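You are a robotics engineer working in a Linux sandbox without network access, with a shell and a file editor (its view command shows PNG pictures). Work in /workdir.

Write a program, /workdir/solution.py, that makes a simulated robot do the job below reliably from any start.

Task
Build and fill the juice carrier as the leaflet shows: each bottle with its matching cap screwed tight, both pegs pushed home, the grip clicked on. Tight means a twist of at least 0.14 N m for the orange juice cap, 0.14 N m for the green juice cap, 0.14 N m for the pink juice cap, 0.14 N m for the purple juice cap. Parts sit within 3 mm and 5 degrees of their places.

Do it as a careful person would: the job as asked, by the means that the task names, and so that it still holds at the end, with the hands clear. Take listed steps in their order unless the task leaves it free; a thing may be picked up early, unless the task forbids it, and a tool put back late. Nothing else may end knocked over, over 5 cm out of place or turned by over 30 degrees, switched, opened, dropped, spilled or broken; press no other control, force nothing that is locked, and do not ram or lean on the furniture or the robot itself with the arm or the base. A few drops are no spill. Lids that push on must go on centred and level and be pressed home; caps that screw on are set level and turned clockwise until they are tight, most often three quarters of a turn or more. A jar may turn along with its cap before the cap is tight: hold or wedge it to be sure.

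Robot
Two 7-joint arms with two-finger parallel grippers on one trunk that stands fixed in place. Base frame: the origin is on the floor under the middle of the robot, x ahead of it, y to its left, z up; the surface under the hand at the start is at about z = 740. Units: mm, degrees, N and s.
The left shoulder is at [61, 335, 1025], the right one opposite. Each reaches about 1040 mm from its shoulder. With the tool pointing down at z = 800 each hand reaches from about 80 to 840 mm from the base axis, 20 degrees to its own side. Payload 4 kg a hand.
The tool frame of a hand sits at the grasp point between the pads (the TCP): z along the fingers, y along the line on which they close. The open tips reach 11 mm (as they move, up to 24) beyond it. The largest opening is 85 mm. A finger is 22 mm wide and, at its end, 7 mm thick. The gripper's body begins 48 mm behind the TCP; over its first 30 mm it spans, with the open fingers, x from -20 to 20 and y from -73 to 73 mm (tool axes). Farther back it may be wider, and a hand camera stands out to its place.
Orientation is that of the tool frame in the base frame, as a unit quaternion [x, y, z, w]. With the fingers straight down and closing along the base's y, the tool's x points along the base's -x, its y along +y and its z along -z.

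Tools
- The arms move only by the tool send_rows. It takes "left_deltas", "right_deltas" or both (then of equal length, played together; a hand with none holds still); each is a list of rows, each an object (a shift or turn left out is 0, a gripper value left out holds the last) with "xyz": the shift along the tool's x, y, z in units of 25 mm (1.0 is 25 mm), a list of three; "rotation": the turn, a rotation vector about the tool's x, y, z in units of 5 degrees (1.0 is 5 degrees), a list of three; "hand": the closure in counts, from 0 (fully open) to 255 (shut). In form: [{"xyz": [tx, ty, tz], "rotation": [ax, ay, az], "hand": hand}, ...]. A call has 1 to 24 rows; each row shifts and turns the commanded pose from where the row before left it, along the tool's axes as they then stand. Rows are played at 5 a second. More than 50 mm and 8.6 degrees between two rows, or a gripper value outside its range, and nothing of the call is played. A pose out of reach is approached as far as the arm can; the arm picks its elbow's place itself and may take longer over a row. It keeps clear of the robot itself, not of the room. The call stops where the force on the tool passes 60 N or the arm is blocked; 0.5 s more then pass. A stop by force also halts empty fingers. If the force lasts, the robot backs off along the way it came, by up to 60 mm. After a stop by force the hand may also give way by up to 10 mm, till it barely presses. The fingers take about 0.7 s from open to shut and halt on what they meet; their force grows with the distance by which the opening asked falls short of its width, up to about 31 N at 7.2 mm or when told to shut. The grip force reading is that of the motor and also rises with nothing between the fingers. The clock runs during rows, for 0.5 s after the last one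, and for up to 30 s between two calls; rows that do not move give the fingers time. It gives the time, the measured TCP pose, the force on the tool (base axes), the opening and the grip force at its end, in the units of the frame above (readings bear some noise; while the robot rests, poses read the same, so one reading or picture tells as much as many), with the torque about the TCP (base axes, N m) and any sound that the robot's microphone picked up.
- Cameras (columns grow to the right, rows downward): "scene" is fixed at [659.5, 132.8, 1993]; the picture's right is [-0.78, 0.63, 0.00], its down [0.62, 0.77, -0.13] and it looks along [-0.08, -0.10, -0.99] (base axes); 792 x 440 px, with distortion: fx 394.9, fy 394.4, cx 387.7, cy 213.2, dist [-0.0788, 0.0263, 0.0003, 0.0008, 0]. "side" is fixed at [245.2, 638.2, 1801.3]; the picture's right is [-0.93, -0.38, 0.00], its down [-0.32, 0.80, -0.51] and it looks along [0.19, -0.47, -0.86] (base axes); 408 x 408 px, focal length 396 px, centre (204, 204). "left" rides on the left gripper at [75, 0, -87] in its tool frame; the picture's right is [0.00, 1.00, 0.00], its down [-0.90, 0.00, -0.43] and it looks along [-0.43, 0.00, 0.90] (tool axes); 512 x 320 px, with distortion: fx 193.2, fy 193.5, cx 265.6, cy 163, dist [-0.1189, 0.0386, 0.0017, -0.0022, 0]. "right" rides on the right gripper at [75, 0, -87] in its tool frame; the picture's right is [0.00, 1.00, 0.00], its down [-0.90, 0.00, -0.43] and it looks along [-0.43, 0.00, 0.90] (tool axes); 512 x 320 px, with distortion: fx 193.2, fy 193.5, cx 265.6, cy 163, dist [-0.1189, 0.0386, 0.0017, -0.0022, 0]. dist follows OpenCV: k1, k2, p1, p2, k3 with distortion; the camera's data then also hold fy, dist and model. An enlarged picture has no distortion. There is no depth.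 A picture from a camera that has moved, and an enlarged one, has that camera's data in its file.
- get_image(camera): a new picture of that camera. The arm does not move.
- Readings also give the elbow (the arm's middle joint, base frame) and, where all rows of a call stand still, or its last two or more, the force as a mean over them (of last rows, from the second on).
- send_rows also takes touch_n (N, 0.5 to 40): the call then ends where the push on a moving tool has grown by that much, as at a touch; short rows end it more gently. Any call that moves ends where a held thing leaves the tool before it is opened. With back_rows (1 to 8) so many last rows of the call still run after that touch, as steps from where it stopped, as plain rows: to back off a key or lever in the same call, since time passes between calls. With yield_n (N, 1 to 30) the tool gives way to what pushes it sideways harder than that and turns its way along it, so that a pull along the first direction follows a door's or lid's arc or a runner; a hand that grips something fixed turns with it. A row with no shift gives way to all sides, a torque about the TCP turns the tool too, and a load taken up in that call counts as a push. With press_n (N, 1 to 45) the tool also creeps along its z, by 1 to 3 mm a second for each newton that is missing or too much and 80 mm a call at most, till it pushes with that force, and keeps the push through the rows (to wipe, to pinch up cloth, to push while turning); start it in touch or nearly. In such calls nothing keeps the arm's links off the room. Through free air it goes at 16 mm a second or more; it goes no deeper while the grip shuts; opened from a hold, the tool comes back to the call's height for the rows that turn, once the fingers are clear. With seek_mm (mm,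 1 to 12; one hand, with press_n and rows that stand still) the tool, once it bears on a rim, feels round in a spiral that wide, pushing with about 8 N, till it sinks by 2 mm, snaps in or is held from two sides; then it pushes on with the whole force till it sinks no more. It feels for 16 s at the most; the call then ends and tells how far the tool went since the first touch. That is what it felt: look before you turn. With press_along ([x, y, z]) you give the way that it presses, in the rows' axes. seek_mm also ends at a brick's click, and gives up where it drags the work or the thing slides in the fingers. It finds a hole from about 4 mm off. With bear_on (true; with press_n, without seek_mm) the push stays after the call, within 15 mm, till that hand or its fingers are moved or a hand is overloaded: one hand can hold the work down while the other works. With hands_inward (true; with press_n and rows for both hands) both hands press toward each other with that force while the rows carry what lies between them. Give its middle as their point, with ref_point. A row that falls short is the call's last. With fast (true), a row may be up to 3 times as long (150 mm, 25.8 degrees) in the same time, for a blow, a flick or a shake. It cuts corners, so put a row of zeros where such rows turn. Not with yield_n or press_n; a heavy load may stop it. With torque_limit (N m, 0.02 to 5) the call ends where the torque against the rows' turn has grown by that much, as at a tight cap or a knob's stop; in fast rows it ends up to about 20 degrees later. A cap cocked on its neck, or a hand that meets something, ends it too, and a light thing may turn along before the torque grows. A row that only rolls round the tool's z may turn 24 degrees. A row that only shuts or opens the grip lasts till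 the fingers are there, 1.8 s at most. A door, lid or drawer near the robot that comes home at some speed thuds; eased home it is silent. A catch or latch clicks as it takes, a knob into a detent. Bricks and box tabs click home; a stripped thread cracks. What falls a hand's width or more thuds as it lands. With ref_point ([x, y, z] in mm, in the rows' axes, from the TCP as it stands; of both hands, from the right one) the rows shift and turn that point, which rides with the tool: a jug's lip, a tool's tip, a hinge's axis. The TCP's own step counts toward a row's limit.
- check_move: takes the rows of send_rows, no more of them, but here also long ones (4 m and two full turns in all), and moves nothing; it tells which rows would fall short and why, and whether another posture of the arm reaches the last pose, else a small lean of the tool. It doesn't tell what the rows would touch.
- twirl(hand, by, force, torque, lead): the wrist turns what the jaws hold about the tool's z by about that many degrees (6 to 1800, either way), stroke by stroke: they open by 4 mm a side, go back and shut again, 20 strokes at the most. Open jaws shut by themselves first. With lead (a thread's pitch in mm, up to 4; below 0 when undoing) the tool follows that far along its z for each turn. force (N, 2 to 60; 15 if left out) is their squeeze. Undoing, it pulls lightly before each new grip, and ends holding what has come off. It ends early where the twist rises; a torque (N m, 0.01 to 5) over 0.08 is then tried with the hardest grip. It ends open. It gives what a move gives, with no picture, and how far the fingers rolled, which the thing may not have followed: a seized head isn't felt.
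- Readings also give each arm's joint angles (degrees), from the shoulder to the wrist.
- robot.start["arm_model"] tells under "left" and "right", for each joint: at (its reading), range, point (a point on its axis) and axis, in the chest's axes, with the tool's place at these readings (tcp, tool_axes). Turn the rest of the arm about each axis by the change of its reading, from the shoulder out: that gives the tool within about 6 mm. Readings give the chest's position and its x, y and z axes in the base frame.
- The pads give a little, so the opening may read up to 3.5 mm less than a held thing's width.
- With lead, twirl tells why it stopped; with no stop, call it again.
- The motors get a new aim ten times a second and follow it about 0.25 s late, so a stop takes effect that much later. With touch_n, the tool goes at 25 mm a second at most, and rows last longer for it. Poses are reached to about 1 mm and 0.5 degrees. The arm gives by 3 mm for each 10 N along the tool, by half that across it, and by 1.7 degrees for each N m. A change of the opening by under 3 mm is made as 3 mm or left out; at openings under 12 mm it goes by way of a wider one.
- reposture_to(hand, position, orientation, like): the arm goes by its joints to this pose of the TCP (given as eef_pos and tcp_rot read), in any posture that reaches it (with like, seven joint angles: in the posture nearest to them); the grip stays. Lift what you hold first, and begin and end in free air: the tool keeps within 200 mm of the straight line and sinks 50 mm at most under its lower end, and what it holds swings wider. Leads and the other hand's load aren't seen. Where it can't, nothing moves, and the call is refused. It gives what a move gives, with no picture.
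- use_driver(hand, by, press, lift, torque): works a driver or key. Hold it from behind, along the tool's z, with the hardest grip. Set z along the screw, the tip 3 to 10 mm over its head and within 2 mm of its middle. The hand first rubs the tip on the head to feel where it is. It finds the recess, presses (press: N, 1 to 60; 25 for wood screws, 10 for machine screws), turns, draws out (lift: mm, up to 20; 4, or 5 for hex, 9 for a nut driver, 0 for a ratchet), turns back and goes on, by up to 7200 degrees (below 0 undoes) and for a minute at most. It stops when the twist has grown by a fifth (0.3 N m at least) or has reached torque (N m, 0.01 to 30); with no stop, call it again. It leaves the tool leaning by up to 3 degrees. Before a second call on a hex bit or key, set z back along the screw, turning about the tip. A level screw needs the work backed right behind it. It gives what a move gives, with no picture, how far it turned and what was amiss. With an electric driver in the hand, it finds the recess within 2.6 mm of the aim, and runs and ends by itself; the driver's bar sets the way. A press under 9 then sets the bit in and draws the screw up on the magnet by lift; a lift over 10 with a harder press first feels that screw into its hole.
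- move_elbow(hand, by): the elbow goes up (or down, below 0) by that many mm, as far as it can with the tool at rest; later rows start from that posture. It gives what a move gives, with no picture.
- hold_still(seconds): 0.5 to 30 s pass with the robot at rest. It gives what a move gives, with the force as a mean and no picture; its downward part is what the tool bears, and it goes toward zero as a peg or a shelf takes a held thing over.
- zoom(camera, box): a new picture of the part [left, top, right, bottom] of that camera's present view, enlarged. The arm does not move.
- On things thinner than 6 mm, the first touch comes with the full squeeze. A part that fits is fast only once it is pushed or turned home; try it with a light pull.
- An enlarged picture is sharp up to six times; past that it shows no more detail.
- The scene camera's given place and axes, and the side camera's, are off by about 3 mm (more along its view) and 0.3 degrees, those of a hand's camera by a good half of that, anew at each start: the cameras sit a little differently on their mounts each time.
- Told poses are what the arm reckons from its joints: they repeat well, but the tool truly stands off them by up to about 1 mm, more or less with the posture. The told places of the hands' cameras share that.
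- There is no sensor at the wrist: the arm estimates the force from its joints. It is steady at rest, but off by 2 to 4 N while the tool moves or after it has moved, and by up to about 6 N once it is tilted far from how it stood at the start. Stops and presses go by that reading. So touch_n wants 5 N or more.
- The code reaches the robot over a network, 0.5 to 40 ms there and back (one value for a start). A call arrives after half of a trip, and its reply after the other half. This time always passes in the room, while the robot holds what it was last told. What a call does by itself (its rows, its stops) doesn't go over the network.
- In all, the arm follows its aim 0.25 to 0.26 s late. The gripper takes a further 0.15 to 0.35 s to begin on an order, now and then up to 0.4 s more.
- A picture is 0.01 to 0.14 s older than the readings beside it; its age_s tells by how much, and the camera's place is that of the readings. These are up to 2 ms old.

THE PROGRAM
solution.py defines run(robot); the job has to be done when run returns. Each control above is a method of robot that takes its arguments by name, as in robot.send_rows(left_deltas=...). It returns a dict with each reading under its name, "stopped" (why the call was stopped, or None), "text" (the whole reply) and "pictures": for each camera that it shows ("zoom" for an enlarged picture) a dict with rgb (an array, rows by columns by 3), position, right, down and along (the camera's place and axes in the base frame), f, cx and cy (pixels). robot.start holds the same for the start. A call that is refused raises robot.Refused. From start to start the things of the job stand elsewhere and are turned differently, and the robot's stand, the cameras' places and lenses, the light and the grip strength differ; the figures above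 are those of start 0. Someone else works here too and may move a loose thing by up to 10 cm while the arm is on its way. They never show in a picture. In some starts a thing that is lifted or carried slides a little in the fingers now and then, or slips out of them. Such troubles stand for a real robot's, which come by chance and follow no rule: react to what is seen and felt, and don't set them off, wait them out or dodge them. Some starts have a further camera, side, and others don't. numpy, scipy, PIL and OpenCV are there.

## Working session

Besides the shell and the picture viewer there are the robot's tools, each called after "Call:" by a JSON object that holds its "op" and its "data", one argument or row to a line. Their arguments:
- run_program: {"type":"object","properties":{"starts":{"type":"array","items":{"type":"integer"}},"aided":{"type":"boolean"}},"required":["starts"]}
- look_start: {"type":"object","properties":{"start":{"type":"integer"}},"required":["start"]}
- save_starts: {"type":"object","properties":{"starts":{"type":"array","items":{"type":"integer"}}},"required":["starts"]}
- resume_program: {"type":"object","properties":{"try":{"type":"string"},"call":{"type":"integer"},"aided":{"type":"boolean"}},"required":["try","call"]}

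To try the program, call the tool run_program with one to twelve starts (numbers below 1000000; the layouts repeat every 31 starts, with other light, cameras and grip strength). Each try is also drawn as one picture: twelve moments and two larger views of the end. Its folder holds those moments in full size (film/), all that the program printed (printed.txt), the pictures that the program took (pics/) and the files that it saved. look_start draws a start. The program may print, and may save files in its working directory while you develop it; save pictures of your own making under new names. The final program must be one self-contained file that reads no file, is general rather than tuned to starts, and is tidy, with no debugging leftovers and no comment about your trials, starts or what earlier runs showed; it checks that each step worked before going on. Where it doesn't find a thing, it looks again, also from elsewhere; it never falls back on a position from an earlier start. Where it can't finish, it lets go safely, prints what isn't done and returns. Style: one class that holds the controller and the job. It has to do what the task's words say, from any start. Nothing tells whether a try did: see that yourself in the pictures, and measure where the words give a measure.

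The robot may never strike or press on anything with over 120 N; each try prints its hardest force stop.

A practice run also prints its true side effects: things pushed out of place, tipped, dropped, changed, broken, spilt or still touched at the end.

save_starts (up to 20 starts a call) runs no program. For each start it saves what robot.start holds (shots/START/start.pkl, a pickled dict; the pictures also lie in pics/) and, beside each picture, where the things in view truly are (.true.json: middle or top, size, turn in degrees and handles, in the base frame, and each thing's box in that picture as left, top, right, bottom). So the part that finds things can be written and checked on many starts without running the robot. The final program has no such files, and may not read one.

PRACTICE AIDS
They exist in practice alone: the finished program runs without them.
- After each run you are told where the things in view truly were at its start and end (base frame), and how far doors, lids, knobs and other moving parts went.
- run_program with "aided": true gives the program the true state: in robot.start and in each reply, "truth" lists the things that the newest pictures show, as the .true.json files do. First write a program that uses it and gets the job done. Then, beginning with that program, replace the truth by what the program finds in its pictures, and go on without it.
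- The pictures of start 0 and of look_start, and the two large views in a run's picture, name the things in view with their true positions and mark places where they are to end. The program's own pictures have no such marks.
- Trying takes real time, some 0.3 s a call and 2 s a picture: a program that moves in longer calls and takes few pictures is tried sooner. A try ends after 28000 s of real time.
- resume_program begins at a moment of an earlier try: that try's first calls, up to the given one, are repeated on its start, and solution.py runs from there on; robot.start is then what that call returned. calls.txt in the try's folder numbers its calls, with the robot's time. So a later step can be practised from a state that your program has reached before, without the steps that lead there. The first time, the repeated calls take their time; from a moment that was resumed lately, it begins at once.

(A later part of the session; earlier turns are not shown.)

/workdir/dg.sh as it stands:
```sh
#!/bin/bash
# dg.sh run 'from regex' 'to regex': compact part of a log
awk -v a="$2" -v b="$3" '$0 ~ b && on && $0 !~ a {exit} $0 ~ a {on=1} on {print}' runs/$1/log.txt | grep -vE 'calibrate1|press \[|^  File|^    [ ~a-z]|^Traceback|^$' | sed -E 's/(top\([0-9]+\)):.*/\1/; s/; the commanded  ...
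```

Call:
{"op": "run_program", "data": {
  "starts": [21713,31016,7132],
  "aided": true
}}

```text
start 21713: the program ran to its end; ended at 434 s after 212 calls; force stops 0; side effects: none; picture: runs/046_start21713/film.png
truly, at the start (base frame, mm): carrier base middle [602.0, -43.0, 779.0], turned 94.0 degrees; plain slat middle [574.0, 195.0, 767.0], turned -98.0 degrees; green slat middle [539.0, 200.0, 767.0], turned -98.0 degrees; plain slat middle [643.0, 185.0, 767.0], turned -98.0 degrees; green slat middle [608.0, 190.0, 767.0], turned -98.0 degrees; cross divider middle [677.0, 180.0, 782.0], turned -98.0 degrees; handle board middle [717.0, 174.0, 844.0], turned -98.0 degrees; locking peg middle [513.0, 426.0, 748.0], turned -175.0 degrees; locking peg middle [797.0, 355.0, 748.0], turned 61.0 degrees; mango juice bottle middle [728.0, -170.0, 799.0], turned 66.0 degrees; lime juice bottle middle [632.0, -311.0, 799.0], turned 59.0 degrees; guava juice bottle middle [614.0, -207.0, 799.0], turned -61.0 degrees; grape juice bottle middle [430.0, -14.0, 799.0], turned 31.0 degrees; orange juice cap middle [699.0, -468.0, 747.0], turned 163.0 degrees; green juice cap middle [842.0, -491.0, 747.0], turned -66.0 degrees; pink juice cap middle [532.0, -170.0, 747.0], turned -170.0 degrees
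truly, at the end (base frame, mm): carrier base middle [459.0, -60.0, 779.0], turned 105.0 degrees; plain slat middle [399.0, -77.0, 767.0], turned -75.0 degrees; green slat middle [399.0, -76.0, 797.0], turned -75.0 degrees; plain slat middle [519.0, -43.0, 767.0], turned -75.0 degrees; green slat middle [519.0, -44.0, 797.0], turned -75.0 degrees; cross divider middle [677.0, 180.0, 782.0], turned -98.0 degrees; handle board middle [716.0, 174.0, 844.0], turned -98.0 degrees; locking peg middle [513.0, 426.0, 748.0], turned -175.0 degrees; locking peg middle [797.0, 355.0, 748.0], turned 61.0 degrees; mango juice bottle middle [728.0, -170.0, 799.0], turned 66.0 degrees; lime juice bottle middle [632.0, -311.0, 799.0], turned 59.0 degrees; guava juice bottle middle [614.0, -207.0, 799.0], turned -61.0 degrees; grape juice bottle middle [397.0, 69.0, 799.0], turned 27.0 degrees; orange juice cap middle [699.0, -468.0, 747.0], turned 163.0 degrees; green juice cap middle [842.0, -491.0, 747.0], turned -66.0 degrees; pink juice cap middle [532.0, -170.0, 747.0], turned -170.0 degrees
placing the base: the purple bottle slipped out of the fingers
placing the base: the purple bottle slipped out of the fingers

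start 31016: the program ran to its end; ended at 493 s after 262 calls; force stops 0; side effects: none; picture: runs/046_start31016/film.png
truly, at the start (base frame, mm): carrier base middle [648.0, 142.0, 779.0], turned -26.0 degrees; plain slat middle [597.0, 334.0, 767.0], turned -77.0 degrees; green slat middle [563.0, 326.0, 767.0], turned -77.0 degrees; plain slat middle [665.0, 349.0, 767.0], turned -77.0 degrees; green slat middle [631.0, 342.0, 767.0], turned -77.0 degrees; cross divider middle [699.0, 357.0, 782.0], turned -77.0 degrees; handle board middle [738.0, 366.0, 844.0], turned -77.0 degrees; locking peg middle [749.0, 503.0, 748.0], turned -150.0 degrees; locking peg middle [631.0, 456.0, 748.0], turned -44.0 degrees; mango juice bottle middle [426.0, 198.0, 799.0], turned 79.0 degrees; lime juice bottle middle [751.0, -364.0, 799.0], turned 164.0 degrees; guava juice bottle middle [716.0, -60.0, 799.0], turned 91.0 degrees; grape juice bottle middle [620.0, -298.0, 799.0], turned -107.0 degrees; orange juice cap middle [535.0, -125.0, 747.0], turned -47.0 degrees; green juice cap middle [769.0, -173.0, 747.0], turned 172.0 degrees; pink juice cap middle [559.0, -193.0, 747.0], turned -70.0 degrees
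truly, at the end (base frame, mm): carrier base middle [442.0, 0.0, 779.0], turned 106.0 degrees; plain slat middle [502.0, 17.0, 767.0], turned -74.0 degrees; green slat middle [501.0, 17.0, 797.0], turned -74.0 degrees; plain slat middle [382.0, -18.0, 767.0], turned -74.0 degrees; green slat middle [382.0, -18.0, 797.0], turned -74.0 degrees; cross divider middle [700.0, 358.0, 782.0], turned -77.0 degrees; handle board middle [739.0, 367.0, 844.0], turned -77.0 degrees; locking peg middle [749.0, 503.0, 748.0], turned -150.0 degrees; locking peg middle [631.0, 456.0, 748.0], turned -44.0 degrees; mango juice bottle middle [426.0, 198.0, 799.0], turned 79.0 degrees; lime juice bottle middle [751.0, -364.0, 799.0], turned 164.0 degrees; guava juice bottle middle [716.0, -60.0, 799.0], turned 91.0 degrees; grape juice bottle middle [620.0, -298.0, 799.0], turned -107.0 degrees; orange juice cap middle [535.0, -125.0, 747.0], turned -47.0 degrees; green juice cap middle [769.0, -173.0, 747.0], turned 172.0 degrees; pink juice cap middle [559.0, -193.0, 747.0], turned -70.0 degrees
plain slat 2: the plain slat 2 does not go in

start 7132: the program ran to its end; ended at 306 s after 166 calls; force stops 0; side effects: none; picture: runs/046_start7132/film.png
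truly, at the start (base frame, mm): carrier base middle [709.0, 111.0, 779.0], turned -81.0 degrees; plain slat middle [560.0, 325.0, 767.0], turned -83.0 degrees; green slat middle [526.0, 321.0, 767.0], turned -83.0 degrees; plain slat middle [630.0, 333.0, 767.0], turned -83.0 degrees; green slat middle [595.0, 329.0, 767.0], turned -83.0 degrees; cross divider middle [665.0, 337.0, 782.0], turned -83.0 degrees; handle board middle [704.0, 342.0, 844.0], turned -83.0 degrees; locking peg middle [567.0, 226.0, 748.0], turned -170.0 degrees; locking peg middle [777.0, 473.0, 748.0], turned 18.0 degrees; mango juice bottle middle [704.0, -121.0, 799.0], turned 63.0 degrees; lime juice bottle middle [571.0, 70.0, 799.0], turned 169.0 degrees; guava juice bottle middle [636.0, -19.0, 799.0], turned 112.0 degrees; grape juice bottle middle [678.0, -371.0, 799.0], turned 155.0 degrees; orange juice cap middle [663.0, -219.0, 747.0], turned 41.0 degrees; green juice cap middle [587.0, -372.0, 747.0], turned -126.0 degrees; pink juice cap middle [392.0, -131.0, 747.0], turned -127.0 degrees
truly, at the end (base frame, mm): carrier base middle [398.0, 20.0, 779.0], turned -75.0 degrees; plain slat middle [338.0, 4.0, 767.0], turned -75.0 degrees; green slat middle [338.0, 4.0, 797.0], turned -75.0 degrees; plain slat middle [458.0, 36.0, 767.0], turned -75.0 degrees; green slat middle [458.0, 36.0, 797.0], turned -75.0 degrees; cross divider middle [664.0, 337.0, 782.0], turned -84.0 degrees; handle board middle [704.0, 342.0, 844.0], turned -84.0 degrees; locking peg middle [567.0, 226.0, 748.0], turned -170.0 degrees; locking peg middle [777.0, 473.0, 748.0], turned 18.0 degrees; mango juice bottle middle [704.0, -121.0, 799.0], turned 63.0 degrees; lime juice bottle middle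 [571.0, 70.0, 799.0], turned 169.0 degrees; guava juice bottle middle [636.0, -19.0, 799.0], turned 112.0 degrees; grape juice bottle middle [678.0, -371.0, 799.0], turned 155.0 degrees; orange juice cap middle [663.0, -219.0, 747.0], turned 41.0 degrees; green juice cap middle [587.0, -372.0, 747.0], turned -126.0 degrees; pink juice cap middle [392.0, -131.0, 747.0], turned -127.0 degrees
```

```bash
cd /workdir && cp tmp/solution_final_b.py solution.py
./dg.sh 046_start31016 '== plain slat 2' '== green slat 1' 175 | grep -v 'top(' | head -44; grep -h 'REL before' runs/046_start{21713,7132}/log.txt | cut -c1-150
```

```text
== plain slat 2 call 90 clock 178.6
 truth: plain slat (500, 16, 767, -74, 0)
 take plain slat 2 left [662. 349. 796. 1. -5. 103.] [-1. 50. 0. 77. 1. 48. 77.]
 f029 inspect1 plain slat 2: sup 1.00/93 col 1.00 at [665.4 349.3 752. ] -77.0 d [ 0.5 0.1 -0.1] [ 0. -0. -0.]
 [104] shut left 6.0 [ 0. -0.2 0.9]
 f030 line_up1 base: sup 0.94/604 col 0.98 at [440.4 -1.2 739.2] -74.6 d [-0. -0.2 -0.3] [0. 0. 0.1]
 f031 side_view1 base: sup 0.87/614 at [4.397e2 4.000e-01 7.396e2] -74.5 d [-1.7 -0.2 0.3] [-0. -0. 0.]
 f032 check_load2 plain slat 2: sup 0.79/297 at [356.3 -24.4 825.6] -74.8 d [ 1. -0.2 -0.1] [-0.1 -0.1 0. ]
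 REL before true [ -1. -61.8 94. ] tilt 0 own [ -0.6 -62.3 94.8] base err [ 0.3 0.3 -0.8] slat err [ 1.2 -0.1 0. ] camx 1.0
 REL after true [ -1.3 -62.8 90. ] tilt 2 own [ -0.4 -62.7 90.9] base err [ 0.3 0.3 -0.8] slat err [1.7 0.4 0.1] camx 1.0
 [115] stopped in row 5 (left hand): TOUCH
 [115] lower short 52.6 [-1.8 0. 1.2]
 REL before true [ -3.2 -62.3 85. ] tilt 12 own [ -0.9 -61.5 84. ] base err [ 0.1 -0.7 -0.8] slat err [ 2.8 0.1 -1.7] camx 1.0
 REL after true [ -1.3 -62.8 79. ] tilt 13 own [ -0.2 -61.6 78.6] base err [ 1. -0.9 -0.8] slat err [ 2.6 0.3 -1.2] camx 1.0
 [118] stopped in row 7 (left hand): TOUCH
 [118] lower short 28.0 [-1.1 0.8 2.6]
 REL before true [ -4.6 -63.2 63. ] tilt 32 own [ -0.9 -63.2 59. ] base err [ 1.3 0. -0.8] slat err [ 4.4 0. -4.7] camx 1.0
 REL after true [ -3.4 -62.5 58. ] tilt 32 own [ -0.5 -61.9 53.9] base err [ 2.2 -0.3 -0.8] slat err [ 4.4 0.3 -4.8] camx 1.0
 [121] stopped in row 2 (left hand): TOUCH
 [121] lower short 27.9 [-1.2 -0.1 1.5]
 f033 line_up1 base: sup 0.93/598 col 0.98 at [4.399e2 5.000e-01 7.395e2] -74.0 d [-1.8 0. 0.2] [ 0. -0. 0.6]
 f034 side_view1 base: sup 0.86/611 at [439.3 2.3 739.6] -74.0 d [-1.9 -0.1 0.2] [0. 0. 0.]
 f035 check_load2 plain slat 2: sup 0.39/350 at [356.5 -26. 808.6] -75.1 d [ 0.1 -0.2 16.9] [0.1 3.2 0.2]
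 f036 line_up1 base: sup 0.93/636 col 0.99 at [4.400e2 4.000e-01 7.394e2] -74.0 d [ 0.1 0.1 -0. ] [ 0. -0. -0.]
 f037 side_view1 base: sup 0.87/611 at [439.4 2.2 739.7] -74.0 d [-1.9 -0.1 0.3] [0. 0. 0.]
 f038 check_load2 plain slat 2: sup 0.50/246 at [358.1 -30.5 839.5] -74.1 d [ 4.3 -0.2 -13.9] [ 0. 2.7 -0. ]
 f039 line_up1 base: sup 0.92/644 col 0.99 at [4.401e2 5.000e-01 7.394e2] -74.0 d [-0. 0.1 -0.1] [0. 0. 0.]
 f040 side_view1 base: sup 0.88/611 at [439.3 2.2 739.6] -73.9 d [-1.9 -0.3 0.2] [-0. 0. 0.]
 f041 check_load2 plain slat 2: sup 0.48/261 at [358.2 -27.7 839.5] -73.7 d [ 1.7 -0.2 -14.4] [-0.3 3. -0.3]
 REL before true [-13.8 -62.6 89. ] tilt 42 own [ 0.4 -62.2 94.5] base err [ 0.5 -0. -0.6] slat err [14.7 0.4 4.9] camx 1.0
 REL after true [-13.8 -62.6 82. ] tilt 42 own [ 0.4 -61.9 88. ] base err [ 0.5 -0. -0.6] slat err [14.8 0.7 5.4] camx 1.0
 [137] stopped in row 6 (left hand): TOUCH
 [137] lower short 44.1 [-0.7 -0.9 1.8]
 REL before true [-13.8 -62.6 70. ] tilt 41 own [ 0.2 -62.1 75.3] base err [ 0.5 -0. -0.6] slat err [14.5 0.5 4.7] camx 1.0
 REL after true [-15. -63.3 64. ] tilt 41 own [ 0.6 -63. 70. ] base err [-0.5 0.3 -0.6] slat err [15.2 0.6 5.4] camx 1.0
 [140] stopped in row 2 (left hand): TOUCH
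 [140] lower short 43.9 [-0.4 -0.6 1. ]
 REL before true [-16.7 -61.8 69. ] tilt 41 own [ -1.3 -61. 74.5] base err [-0.5 0.3 -0.6] slat err [14.9 1.1 4.8] camx 1.0
 REL after true [-16.4 -60.8 64. ] tilt 41 own [ -1. -60.5 69.7] base err [-0.5 0.3 -0.6] slat err [15. 0.6 5. ] camx 1.0
 [143] stopped in row 2 (left hand): TOUCH
 [143] lower short 43.6 [-1.2 -1. 0.5]
 f042 line_up1 base: sup 0.92/634 col 0.99 at [440.2 -0. 739.3] -73.8 d [ 0.6 -0.1 -0. ] [0. 0. 0.2]
 f043 side_view1 base: sup 0.82/244 at [439.6 1.7 739.7] -73.8 d [-1.8 -0.1 0.4] [0. 0. 0.]
 f044 check_load2 plain slat 2: sup 0.42/294 at [355.9 -23.5 828.8] -73.7 d [-0.7 -0.1 -2.9] [-0.1 1.2 -0.3]
   REL before true [ 0.3 63.1 94. ] tilt 0 own [ 0.1 63.  95.3] base err [ 0.1  1.1 -0.7] slat err [-0.2  1.1  0.6] camx -1.0
   REL before true [  0.9 -62.4  94. ] tilt 0 own [  0.6 -62.7  94.6] base err [-0.1  0.7 -1.1] slat err [-0.4  0.4 -0.5] camx -1.0
   REL before true [ 1.3 62.8 93. ] tilt 0 own [ 0.6 62.2 94.1] base err [ 0.6  0.7 -0.9] slat err [-0.4  0.1  0.1] camx -1.0
   REL before true [ -0.1 -62.1  94. ] tilt 0 own [ -0.1 -61.7  94.8] base err [ 0.1  0.7 -1.1] slat err [ 0.3  1.1 -0.2] camx -1.0
   REL before true [ 2.3 62.5 94. ] tilt 0 own [ 0.2 62.1 94.8] base err [ 0.4  0.3 -0.3] slat err [-2.  -0.1  0.4] camx -1.0
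   REL before true [ 3.2 62.3 97. ] tilt 2 own [ 0.3 61.9 97.5] base err [ 0.4  0.3 -0.3] slat err [-2.8 -0.1  0.1] camx -1.0
   REL before true [ -0.3 -63.1  95. ] tilt 0 own [ -0.1 -62.7  94.9] base err [ 0.6 -0.5 -1.1] slat err [ 0.7 -0.  -1.2] camx -1.0
   REL before true [ 0.1 62.1 94. ] tilt 0 own [-0.4 62.  94.8] base err [ 0.8  0.1 -1.1] slat err [ 0.6  0.1 -0.3] camx -1.0
   REL before true [ -0.1 -62.1  95. ] tilt 0 own [ -0.4 -61.3  95. ] base err [ 0.5 -0.5 -1.2] slat err [ 0.1  0.3 -1.2] camx -1.0
```

```bash
cd /workdir && wc -l src/* && cat build.sh final.sh
```

```text
   359 src/a_core.py
   255 src/b_find.py
   196 src/c_parts.py
   606 src/d_arm.py
   175 src/dev.py
   725 src/e_job.py
    66 src/x.py
    36 src/x_dropper.txt
     5 src/y.py
    25 src/z.py
  2448 total
## context 9
Final file ran 19-30 (12/12), 044: 7/8 (3110 OOM-killed, 8 in parallel at 560 MB each). Memory cut to 230 MB. verify.py = check sheet, near.py, mem.py.
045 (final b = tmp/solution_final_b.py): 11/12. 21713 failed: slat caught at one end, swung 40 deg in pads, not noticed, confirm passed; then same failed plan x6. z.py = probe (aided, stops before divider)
#!/bin/bash
# build.sh [tail files]: joins the sources into solution.py
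cd /workdir/src && cat a_core.py $(ls b_*.py 2>/dev/null) c_parts.py d_arm.py e_job.py "$@" > ../solution.py && cd .. && python3 -c "
import time; t=time.time(); import solution; print('ok', round(time.time()-t,1))"
#!/bin/bash
# final.sh: joins the sources into the finished solution.py
cd /workdir/src && { cat a_core.py b_find.py c_parts.py d_arm.py e_job.py | grep -vE '^\s*self\.(seen|found|hunted)\('; printf '\n\ndef run(robot):\n    CarrierJob(robot).run()\n'; } > ../solution.py && cd .. && python3 lint.py
```

```bash
cd /workdir && cat src/e_job.py
```

```text
    # -------------------------------------------------------------- planning

    def choose(self, name, pose, goals, grasps, rise=20.0, hands=SIDE):
        """Cost, hand, grasp and goal of the best way to take a thing from that pose to one of the goals."""
        points, options = self.obstacles(name), []
        for hand, hold in itertools.product(hands, grasps):
            tool = pose @ hold["pick"]
            cost = strain(hand, tool)
            if cost < np.inf:
                ready = within_reach(hand, tool @ frame(-85 * Z))
                cost = hold["cost"] + max(cost, strain(hand, frame(25 * Z) @ tool), min(20, strain(hand, ready)) / 2)
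            for goal in goals if cost < np.inf else ():
                tool = goal @ hold["pose"]
                options.append((cost + max(strain(hand, tool), strain(hand, frame(rise * Z) @ tool)), hand, hold, goal))
        best, known = (np.inf, None, None, None), {}

        def crowding(tool, width, opening):
            key = tool.tobytes()
            if key not in known:
                known[key] = self.crowding(tool, width, opening, points)
            return known[key]

        for cost, hand, hold, goal in sorted(options, key=rank):
            if cost >= best[0]:
                break
            cost += crowding(pose @ hold["pick"], hold["width"], hold["opening"])
            if cost < best[0]:
                cost += crowding(frame(3 * Z) @ goal @ hold["pose"], hold["width"], min(85, hold["width"] + 8))
            if cost < best[0]:
                best = (cost, hand, hold, goal)
        return best

    def free_places(self, name, hands=SIDE, taken=None):
        """Poses on the table with room round them, away from the base or from the taken pose, the handiest first."""
        grid = np.array(list(itertools.product(range(330, 760, 25), range(-450, 451, 25))), float)
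        taken = place_of(self.pose("base") if taken is None else taken)
        room = np.minimum(cKDTree(self.obstacles(name)[:, :2]).query(grid)[0], norm(grid - taken[:2], axis=1) - 150)
        room -= norm(model_of(name)["corners"][:, :2], axis=1).max()
        here = place_of(self.pose(name))[:2]
        taker = max(hands, key=lambda hand: SIDE[hand] * here[1])
        spans = [norm(grid - SHOULDER[:2] * (1, side), axis=1) for side in (SIDE[taker], np.sign(here[1]))]
        cost = np.abs(spans[0] - 520) + 2 * (spans[1] - 650).clip(0)
        cost += 0.6 * norm(grid - here, axis=1) + 4 * (70 - room).clip(0)
        places = []
        for k in np.argsort(cost):
            if room[k] > 20 and len(places) < 4 and all(norm(grid[k] - other) > 70 for other in places):
                places.append(grid[k])
        return [frame((*place, self.table), yaw) for place in places for yaw in range(0, 360, 30)]

    def plan(self, name, goals, rise, hands=SIDE):
        """Hand, grasp and goal to take a part to one of the goals. An awkward one is first moved to a better place."""
        kind = kind_of(name)
        cost, *choice = self.choose(name, self.pose(name), goals, GRASPS[kind], rise, hands)
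        if cost > 9 and name not in RACK_SLOTS:
            stops = [(self.choose(name, place, goals, GRASPS[kind], rise, hands)[0], place)
                     for place in self.free_places(name, hands) if yaw_of(place) % 360 < SYMMETRY[kind] - 1]
            least = min([later for later, _ in stops], default=np.inf)
            places = [place @ frame(yaw=yaw) for later, place in stops if later <= least + 2
                      for yaw in range(0, 360, SYMMETRY[kind])]
            first, *move = self.choose(name, self.pose(name), places, ROUGH_GRASPS[kind])
            if max(first, least) + 3 < cost:
                self.relocate(name, *move)
                self.survey(name)
                cost, *choice = self.choose(name, self.pose(name), goals, GRASPS[kind], rise, hands)
        if cost == np.inf:
            self.make_room(name)
        return choice

    def way_from(self, name, taken):
        """Cost, hand, grasp and goal of the best way to move a thing away from that pose."""
        return self.choose(name, self.pose(name), self.free_places(name, taken=taken), ROUGH_GRASPS[kind_of(name)])

    def make_room(self, name):
        """For a part that cannot be gripped: moves its nearest neighbour away or drags it clear. Ends this attempt."""
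        skin = apply(self.pose(name), model_of(name)["skin"])
        staying = (name, "base", "rack", "leaflet", "handle", *self.built)
        distances = {other: cKDTree(skin).query(self.corners(other))[0].min() for other in self.things
                     if other not in staying and not self.has_fallen(other)}
        for other in sorted(distances, key=distances.get):
            cost, *move = self.way_from(other, self.pose(name)) if distances[other] < 70 else [np.inf]
            if cost < np.inf:
                self.relocate(other, *move)
                break
        else:
            if self.is_loose(name) and np.ptp(skin[:, 2]) < 55:
                self.drag(name, *self.way_to_drag(name))
        raise Setback(f"there was no room to grip the {name}")

    def way_to_drag(self, name):
        """Hand, pose with the shut fingers on top of a low part, and the shift that takes it into the open."""
        skin, points = apply(self.pose(name), model_of(name)["skin"]), self.obstacles(name)
        top, room, options = skin[skin[:, 2] > skin[:, 2].max() - 2].mean(0), cKDTree(points), []
        for heading in range(0, 360, 20):
            shift = apply(frame(yaw=heading), 60 * X)
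            gaps = [min(40, room.query(skin + share * shift)[0].min()) for share in (0, 0.15, 0.3, 0.6, 1)]
            options.append((np.abs(top + shift - (520, 0, 0))[0] / 3 - gaps[-1] - 3 * min(gaps[1:]), heading, shift))
        shift, options = min(options)[2], []
        for hand, heading, lean, spin in itertools.product(SIDE, range(0, 360, 45), (0, 25, 50), range(0, 360, 60)):
            tool = frame(top, heading) @ turn(lean * Y) @ DOWN @ frame(-20 * Z, spin)
            tool = frame((top[2] - lowest_point(tool, 0)) * Z) @ tool
            options.append((lean / 10 + sum(strain(hand, frame(way) @ tool) for way in (30 * Z, shift)), hand, tool))
        for cost, hand, tool in sorted(options, key=rank):
            stations = [frame(way) @ tool for way in (30 * Z, 0 * Z, shift / 2, shift)]
            if cost < np.inf and min(self.clearance(station, 0, points) for station in stations) > 3:
                return hand, tool, shift
        raise Setback(f"the {name} is out of reach")

    def drag(self, name, hand, tool, shift):
        self.reach(hand, frame(30 * Z) @ tool, 0)
        self.slide(hand, frame(-14 * Z) @ tool, 3, touch_n=6)
        self.slide(hand, frame(shift - Z) @ self.aim[hand], 5)
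        self.doubt(name)
        self.slide(hand, frame(30 * Z) @ self.aim[hand], 10)

    def seats(self, name, *seats):
        """The poses that a part may have in those seats in the base."""
        yaws = range(0, 360, SYMMETRY[kind_of(name)])
        return [self.pose("base") @ seat @ frame(yaw=yaw) for seat in seats for yaw in yaws]

    # -------------------------------------------------------------- picking and placing

    def observe(self, name, views, shift, angle):
        """Notes exactly where pictures show a thing."""
        result = self.refine(name, views, shift, angle)
        loose = self.is_loose(name)
        if result["count"] < 30 and not loose:
            return
        if result["support"] < 0.3 or (loose and result["share"] < 0.25):
            self.doubt(name)
            raise Setback(f"the {name} is not where it was")
        self.note(name, result["pose"])

    def inspect(self, hand, name, tool, shift=4.0, angle=4.0):
        """Looks at a thing from that pose of the hand."""
        self.reach(hand, tool)
        self.observe(name, [self.picture(hand, self.corners(name), 20)], shift, angle)

    def grip(self, hand, name, hold):
        """Goes in with the open fingers and shuts them on a thing."""
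        tool = self.pose(name) @ hold["pick"]
        tool = frame(max(0, self.table + 0.8 - lowest_point(tool, hold["width"])) * Z) @ tool
        self.slide(hand, tool @ frame(-40 * Z), gap=hold["opening"])
        if not self.slide(hand, tool, 10, touch_n=8):
            self.doubt(name)
            raise Setback(f"the fingers met something beside the {name}")
        self.set_gap(hand, 0)
        if not -4 < self.gap(hand) - hold["width"] < hold["slack"]:
            self.set_gap(hand, hold["opening"])
            self.doubt(name)
            raise Setback(f"the fingers missed the {name}")
        along = place_of(inv(self.pose(name) @ hold["pick"]) @ self.tool(hand)) * (1, 0, 1)
        self.held[hand] = name, frame(-along) @ inv(hold["pose"])
        self.grip_gap[hand] = min(self.gap(hand), hold["width"])

    def take(self, hand, name, hold):
        """Looks at a thing from close by, grips it and lifts it."""
        self.inspect(hand, name, self.pose(name) @ hold["pick"] @ frame(-85 * Z))
        self.grip(hand, name, hold)
        way = self.pose(name)[:3, 2] if name in self.racked else Z
        self.origin, self.racked = self.things.pop(name), [other for other in self.racked if other != name]
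        self.slide(hand, frame((30 if name == "handle" else 25) * way) @ self.aim[hand], 10)

    def let_go(self, hand, opening, back=45.0):
        """Opens the fingers and draws them back."""
        name = self.held[hand][0]
        self.things[name] = self.pose(name)
        self.held[hand] = None
        self.set_gap(hand, opening)
        self.slide(hand, within_reach(hand, self.aim[hand] @ frame(-back * Z)), 20)

    def carry(self, hand, goal):
        """Takes the held thing to that pose."""
        tool = goal @ inv(self.held[hand][1])
        if is_level(tool) != is_level(self.aim[hand]):
            self.prepare(hand, tool)
        self.travel(hand, tool)

    def lower(self, hand, goal, step=5.0, touch=6.0):
        """Moves the held thing straight to that pose, or till it touches. Returns how far it is short."""
        tool = goal @ inv(self.held[hand][1])
        way = unit(place_of(tool) - place_of(self.aim[hand]))
        self.slide(hand, tool, step, touch_n=touch)
        return (place_of(tool) - place_of(self.tool(hand))) @ way

    def set_down(self, hand, goal):
        """Puts the held thing down at that pose."""
        name = self.held[hand][0]
        self.carry(hand, frame(25 * Z) @ goal)
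        self.check_load(hand, [self.picture(hand, self.corners(name), 20)])
        self.carry(hand, frame(22 * Z) @ goal)
        self.lower(hand, frame(-1.5 * Z) @ goal)
        self.let_go(hand, self.gap(hand) + (10 if name in RACK_SLOTS else 24))
        self.things[name] = goal

    def put_aside(self, hand):
        """Stands the held thing on a free place, or else puts it back where it was."""
        (name, held), points = self.held[hand], self.obstacles(self.held[hand][0])
        places = [] if name in ("base", "handle") else self.free_places(name, [hand])
        costs = [strain(hand, place @ inv(held)) for place in places]
        costs = [cost + self.crowding(frame(3 * Z) @ place @ inv(held), self.gap(hand), self.gap(hand), points)
                 if cost < 30 else cost for cost, place in zip(costs, places)]
        self.set_down(hand, [*places, self.origin][np.argmin([*costs, 30])])

    def relocate(self, name, hand, hold, goal):
        if hand is None:
            raise Setback(f"there is no way to move the {name}")
        self.take(hand, name, hold)
        self.set_down(hand, goal)

    def check_load(self, hand, views):
        """Fits the held thing to pictures: it may have slid or swung between the pads."""
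        name, axes = self.held[hand][0], self.tool(hand) @ frame(16 * Z)
        near = (0.3, 0.4, 1.2, 0.4, 0.8, 0.4) if len(views) == 1 else (2, 0.5, 2, 0.5, 2, 0.5)
        far = (4, 0.5, 5, 0.5, 6, 0.5)
        result = fit_twice(model_of(name), self.pose(name), views, near, far, axes, self.bodies(name))
        self.seen(name, views, result)
        self.held[hand] = (name, inv(self.tool(hand)) @ result["pose"])

    def side_view(self, hand, host, *names):
        """A picture of things by that hand's camera, made to agree with what is known of the host's pose."""
        view, model = self.picture(hand, self.corners(host, *names), 5), model_of(host)
        result = fit(model, self.pose(host), [view], (1.2, 1.2, 1.2, 0.1, 0.1, 0.1),
                     frame(apply(self.pose(host), model["middle"])), self.bodies(host))
        self.seen(host, [view], result)
        if result["support"] > 0.4:
            view = {**view, "pose": self.pose(host) @ inv(result["pose"]) @ view["pose"]}
        return view

    def watch(self, hand, name, later):
        """Takes the free hand to where it sees the other's load from the side. Returns whether it got there."""
        points, across = apply(self.pose(name), model_of(name)["edges"][:, 0]), self.aim[OTHER[hand]][:3, 1]
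        post = self.vantage(hand, points[::len(points) // 50], lambda ray: abs(ray @ across), name, later)
        if post is not None:
            with contextlib.suppress(Setback):
                self.prepare(hand, post)
                self.travel(hand, post, 85)
                return True
        self.park(hand)
        return False

    def line_up(self, hand, hosts, place, seat):
        """Carries the held part to a place before its seat, both relative to the last host. Both hands look at them."""
        (name, held), other = self.held[hand], OTHER[hand]
        self.carry(hand, self.pose(hosts[-1]) @ place)
        seated = self.pose(hosts[-1]) @ seat @ inv(held)
        watched = self.watch(other, name, [seated, seated @ frame(-70 * Z)])
        for _ in range(3):
            self.carry(hand, self.pose(hosts[-1]) @ place)
            views = [self.picture(hand, self.corners(name, *hosts), 3)]
            for host in hosts:
                self.observe(host, views, 1.5, 1.5)
            self.check_load(hand, [*views, self.side_view(other, hosts[0], name)] if watched else views)
            error = inv(self.pose(hosts[-1]) @ place) @ self.pose(name)
            if norm(place_of(error)) < 7 and norm(rotvec_of(error)) < 4:
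                return

    def ease_in(self, hand, start, depth, radius):
        """Lowers the held part from that pose in small circles, so that it finds the edges of its opening."""
        back = inv(self.held[hand][1])
        self.slide(hand, start @ back, 15)
        poses = []
        for k, share in enumerate(np.linspace(0, 1, 2 * int(depth) + 1)[1:]):
            out = radius * min(1, 3 * np.sin(np.pi * share))
            poses.append(start @ frame((out * np.cos(1.25 * k), out * np.sin(1.25 * k), -depth * share)) @ back)
        return self.follow(hand, poses, touch_n=8)

    def feed(self, hand, goal, mouths):
        """Lowers the held part into its seat, circling at the heights of the mouths and wherever it catches."""
< truncated lines 270-443 >
... @ above)
            if self.feed(hand, self.pose("base") @ chute, mouths):
                break
            self.slide(hand, self.pose("base") @ above @ inv(self.held[hand][1]), 15)
        else:
            raise Setback(f"the {name} does not go in")
        if slant:
            self.slide(hand, self.aim[hand] @ self.held[hand][1] @ inv(chute) @ seat @ inv(self.held[hand][1]), 3)
        self.let_go(hand, hold["width"] + 8, 70)
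        self.confirm(hand, name, seat)

    def free_seats(self, name, seats):
        taken = [place_of(inv(self.pose("base")) @ self.pose(other)) for other in self.built
                 if kind_of(other) == kind_of(name)]
        return [seat for seat in seats if all(norm(place_of(seat) - place) > 25 for place in taken)]

    def fit_slat(self, name):
        height = 12 if "plain" in name else 42
        seats = self.free_seats(name, [frame((0, y, height)) for y in (62.25, -62.25)])
        self.insert(name, seats, (78 - height,), 25 * Y)

    def fit_divider(self, name):
        seat = frame(12 * Z, 90)
        if name in self.racked and abs((inv(self.pose("rack")) @ self.pose(name))[0, 3]) < 20:
            self.free_divider(seat)
        self.insert(name, [seat], (60, 8), 95 * X)

    def free_divider(self, seat):
        """Slides the divider along its slot till one end stands out far enough from the handle board to be gripped."""
        start, points, options = self.pose("divider"), self.obstacles("divider"), []
        for side in (-1, 1):
            end = start @ frame(42 * side * X)
            later = min(100, self.choose("divider", end, self.seats("divider", seat), GRASPS["divider"], 68)[0])
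            for hand, pitch, roll in itertools.product(SIDE, (-20, -30, -40), (0, 8, -8)):
                pusher = frame((-72 * side, 0, 52)) @ turn(roll * X) @ grasp((0, 0, 0), 0, 0, 90, pitch)["pose"]
                cost = sum(strain(hand, tool) + max(0, 10 - self.clearance(tool, 0, points))
                           for tool in (start @ pusher, end @ pusher))
                options.append((cost + later + abs(roll) / 4, hand, side, pusher))
        _, hand, side, pusher = min(options, key=rank)
        self.inspect(hand, "divider", start @ pusher @ frame(-85 * Z))
        start = self.pose("divider")
        ready = start @ frame(-7 * side * X) @ pusher
        self.slide(hand, ready @ frame(-45 * Z), gap=0)
        if not self.slide(hand, ready, 10, touch_n=8):
            raise Setback("the fingers met something beside the divider")
        self.slide(hand, start @ frame(42 * side * X) @ pusher, 6, touch_n=8)
        self.things["divider"] = start @ frame((inv(start) @ self.tool(hand) @ inv(pusher))[0, 3] * X)
        self.slide(hand, self.aim[hand] @ frame(-45 * Z))

    def fit_bottle(self, name):
        self.insert(name, [frame((*CELLS[name.split()[0]], 12))], (66, 8), 0 * X, slant=3)

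    def fit_cap(self, name):
        bottle = name.replace("cap", "bottle")
        seats = [self.pose(bottle) @ frame(CAP_HEIGHT * Z, yaw) for yaw in range(0, 360, 30)]
        hand, hold, goal = self.plan(name, seats, 20)
        seat = inv(self.pose(bottle)) @ goal
        self.take(hand, name, hold)
        for _ in range(3):
            self.line_up(hand, ["base", bottle], seat @ frame(27 * Z - 40 * hold["pose"][:3, 0]), seat)
            goal = self.pose(bottle) @ seat
            self.carry(hand, goal @ frame(22 * Z))
            if self.feed(hand, goal @ frame(4.5 * Z), (7.5,)) and self.screw_on(hand, goal):
                break
            self.slide(hand, frame(20 * Z) @ self.aim[hand], 3)
        else:
            raise Setback(f"the {name} does not screw on")
        self.let_go(hand, 50)
        self.things[name] = self.pose(bottle) @ seat
        self.built.append(name)
        self.inspect(hand, "base", self.aim[hand] @ frame(-50 * Z), 5, 6)

    def twirl(self, hand, **options):
        reply = self.call("twirl", hand=hand, force=20, **options)
        self.reset_aim(hand)
        self.set_gap(hand, 0)
        self.check_hold(hand)
        return reply

    def screw_on(self, hand, goal):
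        """Turns the held cap till it is tight. If it does not run down to the goal, it is taken off again."""
        name = self.held[hand][0]
        self.lower(hand, goal @ frame(-3 * Z), 2)
        reply = self.twirl(hand, by=900, torque=TIGHT, lead=3.3)
        if not reply["stopped"] or reply["fingers rolled"] < 150 or self.pose(name)[2, 3] > goal[2, 3] + 5:
            self.twirl(hand, by=-600, lead=-3.3)
            return False
        # Last turns with the hardest grip, till the twist is felt to last or the whole carrier has turned along.
        for _ in range(4):
            rows = [{}] * 2 + [{"rotation": [0, 0, 0.3]}] * 4 + [{}] * 2
            twist = self.call("send_rows", **{f"{hand}_deltas": rows}, press_n=8)[f"{hand}_moment"][2]
            if twist - reply[f"{hand}_moment"][2] > TIGHT:
                break
        self.reset_aim(hand)
        self.slide(hand, self.aim[hand] @ frame(-1.5 * Z, -8), 1)      # the bottle stands square in its cell again
        return True

    def fit_handle(self, name):
        self.insert(name, [frame(12 * Z)], (66, 30, 8), 60 * Z)

    def wall(self, hand):
        """The base's pose, turned so that its x axis points out of the peg hole on that hand's side."""
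        base = self.pose("base")
        return base @ frame(yaw=0 if base[1, 0] * SIDE[hand] > 0 else 180)

    def peg_in(self, hand):
        """The peg that is in the hole on that hand's side."""
        back = inv(self.wall(hand))
        return next((peg for peg in PEGS if peg in self.built and (back @ self.pose(peg))[0, 3] > 0), None)

    def stand_by(self, hand, x, gap, distance):
        """Brings the finger tips level with the peg hole, that far from touching at x. Returns the touching pose."""
        touching = self.wall(hand) @ grasp((x, 0, 59.5), gap, gap, 180, -25, inset=0)["pose"] @ frame(11 * X)
        clear, near = [frame(d * self.wall(hand)[:3, 0]) @ touching for d in (distance + 12, distance)]
        self.prepare(hand, clear)
        self.travel(hand, clear @ frame(-60 * Z), gap)
        if not self.slide(hand, clear, 12, touch_n=8):
            raise Setback("the fingers met something beside the carrier")
        self.slide(hand, near, 6)
        return touching

    def squeeze(self, hand, home):
        """Pushes a peg till the tool is at home, while the other hand backs the carrier. Returns what is left."""
        other, inward = OTHER[hand], -self.wall(hand)[:3, 0]
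        backing = self.stand_by(other, WALL, 44, 3)
        start = dict(self.aim)
        for advance in np.arange(3, 50, 2.5):
            free = self.slide_both({hand: frame(advance * inward) @ start[hand],
                                    other: frame(-advance * inward) @ start[other]}, 4)
            short = place_of(home - self.tool(hand) + self.tool(other) - backing) @ inward
            push = (self.force(other) - self.force(hand)) @ inward / 2
            if not free or short < -6 or push > (40 if 2 < short < 16 else 26):
                break
        self.slide_both({arm: self.tool(arm) for arm in SIDE}, 4)
        self.note("base", frame(place_of(self.tool(other) - backing) @ inward * inward) @ self.pose("base"))
        self.slide(other, frame(12 * inward) @ self.aim[other], 6)
        self.slide(other, self.aim[other] @ frame(-60 * Z), 20)
        return short

    def fit_peg(self, name):
        """Pushes a peg into a free hole, with the hand on that side."""
        leftmost = max((peg for peg in PEGS if peg in self.things), key=lambda peg: self.pose(peg)[1, 3])
        hand = min(SIDE, key=lambda hand: (self.peg_in(hand) is not None, (hand == "left") != (name == leftmost)))
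        seat = inv(self.pose("base")) @ self.wall(hand) @ frame(PEG_SEAT)
        _, hold, _ = self.plan(name, [self.pose("base") @ seat @ frame(10 * X)], 20, [hand])
        self.take(hand, name, hold)
        self.carry(hand, self.pose("base") @ seat @ frame((100, 0, 15)))
        for _ in range(3):
            self.line_up(hand, ["base"], seat @ frame(32 * X), seat)
            self.slide(hand, self.pose("base") @ seat @ frame(24 * X) @ inv(self.held[hand][1]), 3)
            self.lower(hand, self.pose("base") @ seat @ frame(12 * X), 1.5, 15)
            self.observe("base", [self.picture(hand, self.corners(name, "base"), 3)], 4, 3)
            if self.squeeze(hand, self.pose("base") @ seat @ inv(self.held[hand][1])) < 15:
                break
            self.slide(hand, frame(15 * self.pose(name)[:3, 0]) @ self.aim[hand], 3)
        else:
            raise Setback(f"the {name} does not go in")
        self.let_go(hand, 30)
        self.built.append(name)

    def peg_standing_out(self, hand):
        """How far the peg on that hand's side is from home, as seen from straight above."""
        seat = self.wall(hand) @ frame(PEG_SEAT)
        self.reach(hand, upright_tool(hand, place_of(seat) + 180 * Z) @ frame(-75 * X))
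        return self.misfit(hand, self.peg_in(hand), inv(self.pose("base")) @ seat)[0, 3]

    def press_pegs(self, _):
        """Looks at both pegs, and pushes with the shut fingers on one that is not home."""
        for hand in SIDE:
            distance = self.peg_standing_out(hand)
            if distance > 1.3:
                self.squeeze(hand, self.stand_by(hand, PEG_SEAT[0] + 8.75, 0, distance + 3))
                self.slide(hand, frame(12 * self.wall(hand)[:3, 0]) @ self.aim[hand], 6)
                self.slide(hand, self.aim[hand] @ frame(-60 * Z), 20)
                if self.peg_standing_out(hand) > 2.2:
                    raise Setback("a peg is not home")

    def fit_grip(self, name):
        self.sounds.clear()
        hand, hold, goal = self.plan(name, self.seats(name, frame(183 * Z)), 30)
        seat = inv(self.pose("handle")) @ goal
        self.take(hand, name, hold)
        self.line_up(hand, ["handle"], seat @ frame((0, 25, 24)), seat)
        goal = self.pose("handle") @ seat
        self.carry(hand, goal @ frame(24 * Z))
        self.ease_in(hand, goal @ frame(17 * Z), 6, 0.8)
        if self.lower(hand, goal @ frame(-2 * Z), 2, 7) > 8:
            raise Setback("the grip does not go over the handle")
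        self.let_go(hand, 28, 30)
        self.things[name] = goal
        self.built.append(name)

    def click_grip(self, name):
        """Presses the grip down with the shut fingers till it snaps in."""
        tips = [grasp((0, 0, 20), 0, 0, yaw, inset=0)["pose"] for yaw in (0, 180)]
        _, hand, tip = min(((strain(hand, self.pose(name) @ tip), hand, tip) for hand in SIDE for tip in tips),
                           key=rank)
        self.inspect(hand, name, self.pose(name) @ tip @ frame(-70 * Z), 2, 2)
        pusher = self.pose(name) @ tip
        self.slide(hand, pusher @ frame(-30 * Z), gap=0)
        self.slide(hand, pusher @ frame(-5 * Z), 10)
        for depth in range(0, 42, 3):
            self.aim[hand], rows = pusher @ frame(depth * Z), rows_along(self.aim[hand], [pusher @ frame(depth * Z)])
            if self.call("send_rows", **{f"{hand}_deltas": rows})["stopped"]:
                self.reset_aim(hand)
            if self.reading["stopped"] or self.force(hand)[2] > (20 if self.sounds else 50):
                break
        self.slide(hand, pusher @ frame(-70 * Z), 15)
        if not self.sounds:
            raise Setback("the grip did not click")

    # -------------------------------------------------------------- the job

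    def recover(self):
        """After a setback: draws the hands back, and puts down what is held."""
        for hand, load in sorted(self.held.items(), key=lambda item: item[1] is not None):
            self.reset_aim(hand)
            way = -50 * self.aim[hand][:3, 2]
            if load:
                way = 35 * self.pose(load[0])[:3, 0] if load[0] in PEGS else 80 * Z
            if self.aim[hand][2, 3] < self.table + 250:
                self.slide(hand, within_reach(hand, frame(way) @ self.aim[hand]), 10, touch_n=15)
        for hand in SIDE:
            if self.held[hand]:
                name = self.held[hand][0]
                self.park(OTHER[hand])
                if kind_of(name) in PINCH_LINES and not self.astray:
                    self.survey("base")
                self.put_aside(hand)
                if kind_of(name) in PINCH_LINES:
                    self.doubt(name)

    def clear_hands(self):
        """Lowers whatever is still held onto what is under it, lets go, and takes both hands away."""
        for hand in SIDE:
            if self.held[hand]:
                self.reset_aim(hand)
                drop = self.corners(self.held[hand][0])[:, 2].min() - self.table
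                self.slide(hand, frame(-drop * Z) @ self.aim[hand], 10, touch_n=6)
                self.let_go(hand, self.gap(hand) + 12)
        self.park_both()

    def steps(self):
        """The steps that are still to do, in the leaflet's order: title, the thing that it needs, and method."""
        parts = [(f"{colour} slat {k}", self.fit_slat) for colour in ("plain", "green") for k in (1, 2)]
        parts += [("divider", self.fit_divider), *[(f"{colour} bottle", self.fit_bottle) for colour in CELLS]]
        parts += [*[(f"{colour} cap", self.fit_cap) for colour in CELLS], ("handle", self.fit_handle)]
        parts += [(peg, self.fit_peg) for peg in PEGS]
        steps = [("placing the base", "base", self.place_base), *[(name, name, step) for name, step in parts],
                 ("pressing the pegs", "base", self.press_pegs),
                 ("grip", "grip", self.fit_grip), ("clicking the grip", "grip", self.click_grip)]
        return [step for step in steps if step[0] not in self.built + self.finished]

    def attempt(self, title, action):
        try:
            action()
        except (Setback, self.robot.Refused, ValueError, LookupError, cv2.error) as trouble:
            print(f"{title}: {trouble}")
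            return False
        return True

    def do_step(self, title, name, step):
        self.survey(name)
        for other in KIT:
            for _ in range(4):
                if self.has_fallen(other):
                    self.turn_up(other)
        step(name)
        if title != name:
            self.finished.append(title)

    def run(self):
        setbacks = []
        while self.steps():
            title, name, step = self.steps()[0]
            if not self.attempt(title, lambda: self.do_step(title, name, step)):
                setbacks.append(title)
                recovered = any(self.attempt("drawing back", self.recover) for _ in range(3))
                if not recovered or setbacks.count(title) > 7:
                    break
        any(self.attempt("clearing the hands", self.clear_hands) for _ in range(3))
        left = [title for title, _, _ in self.steps()]
        print(f"Not done: {', '.join(left)}." if left else "The carrier is built and filled.")
```

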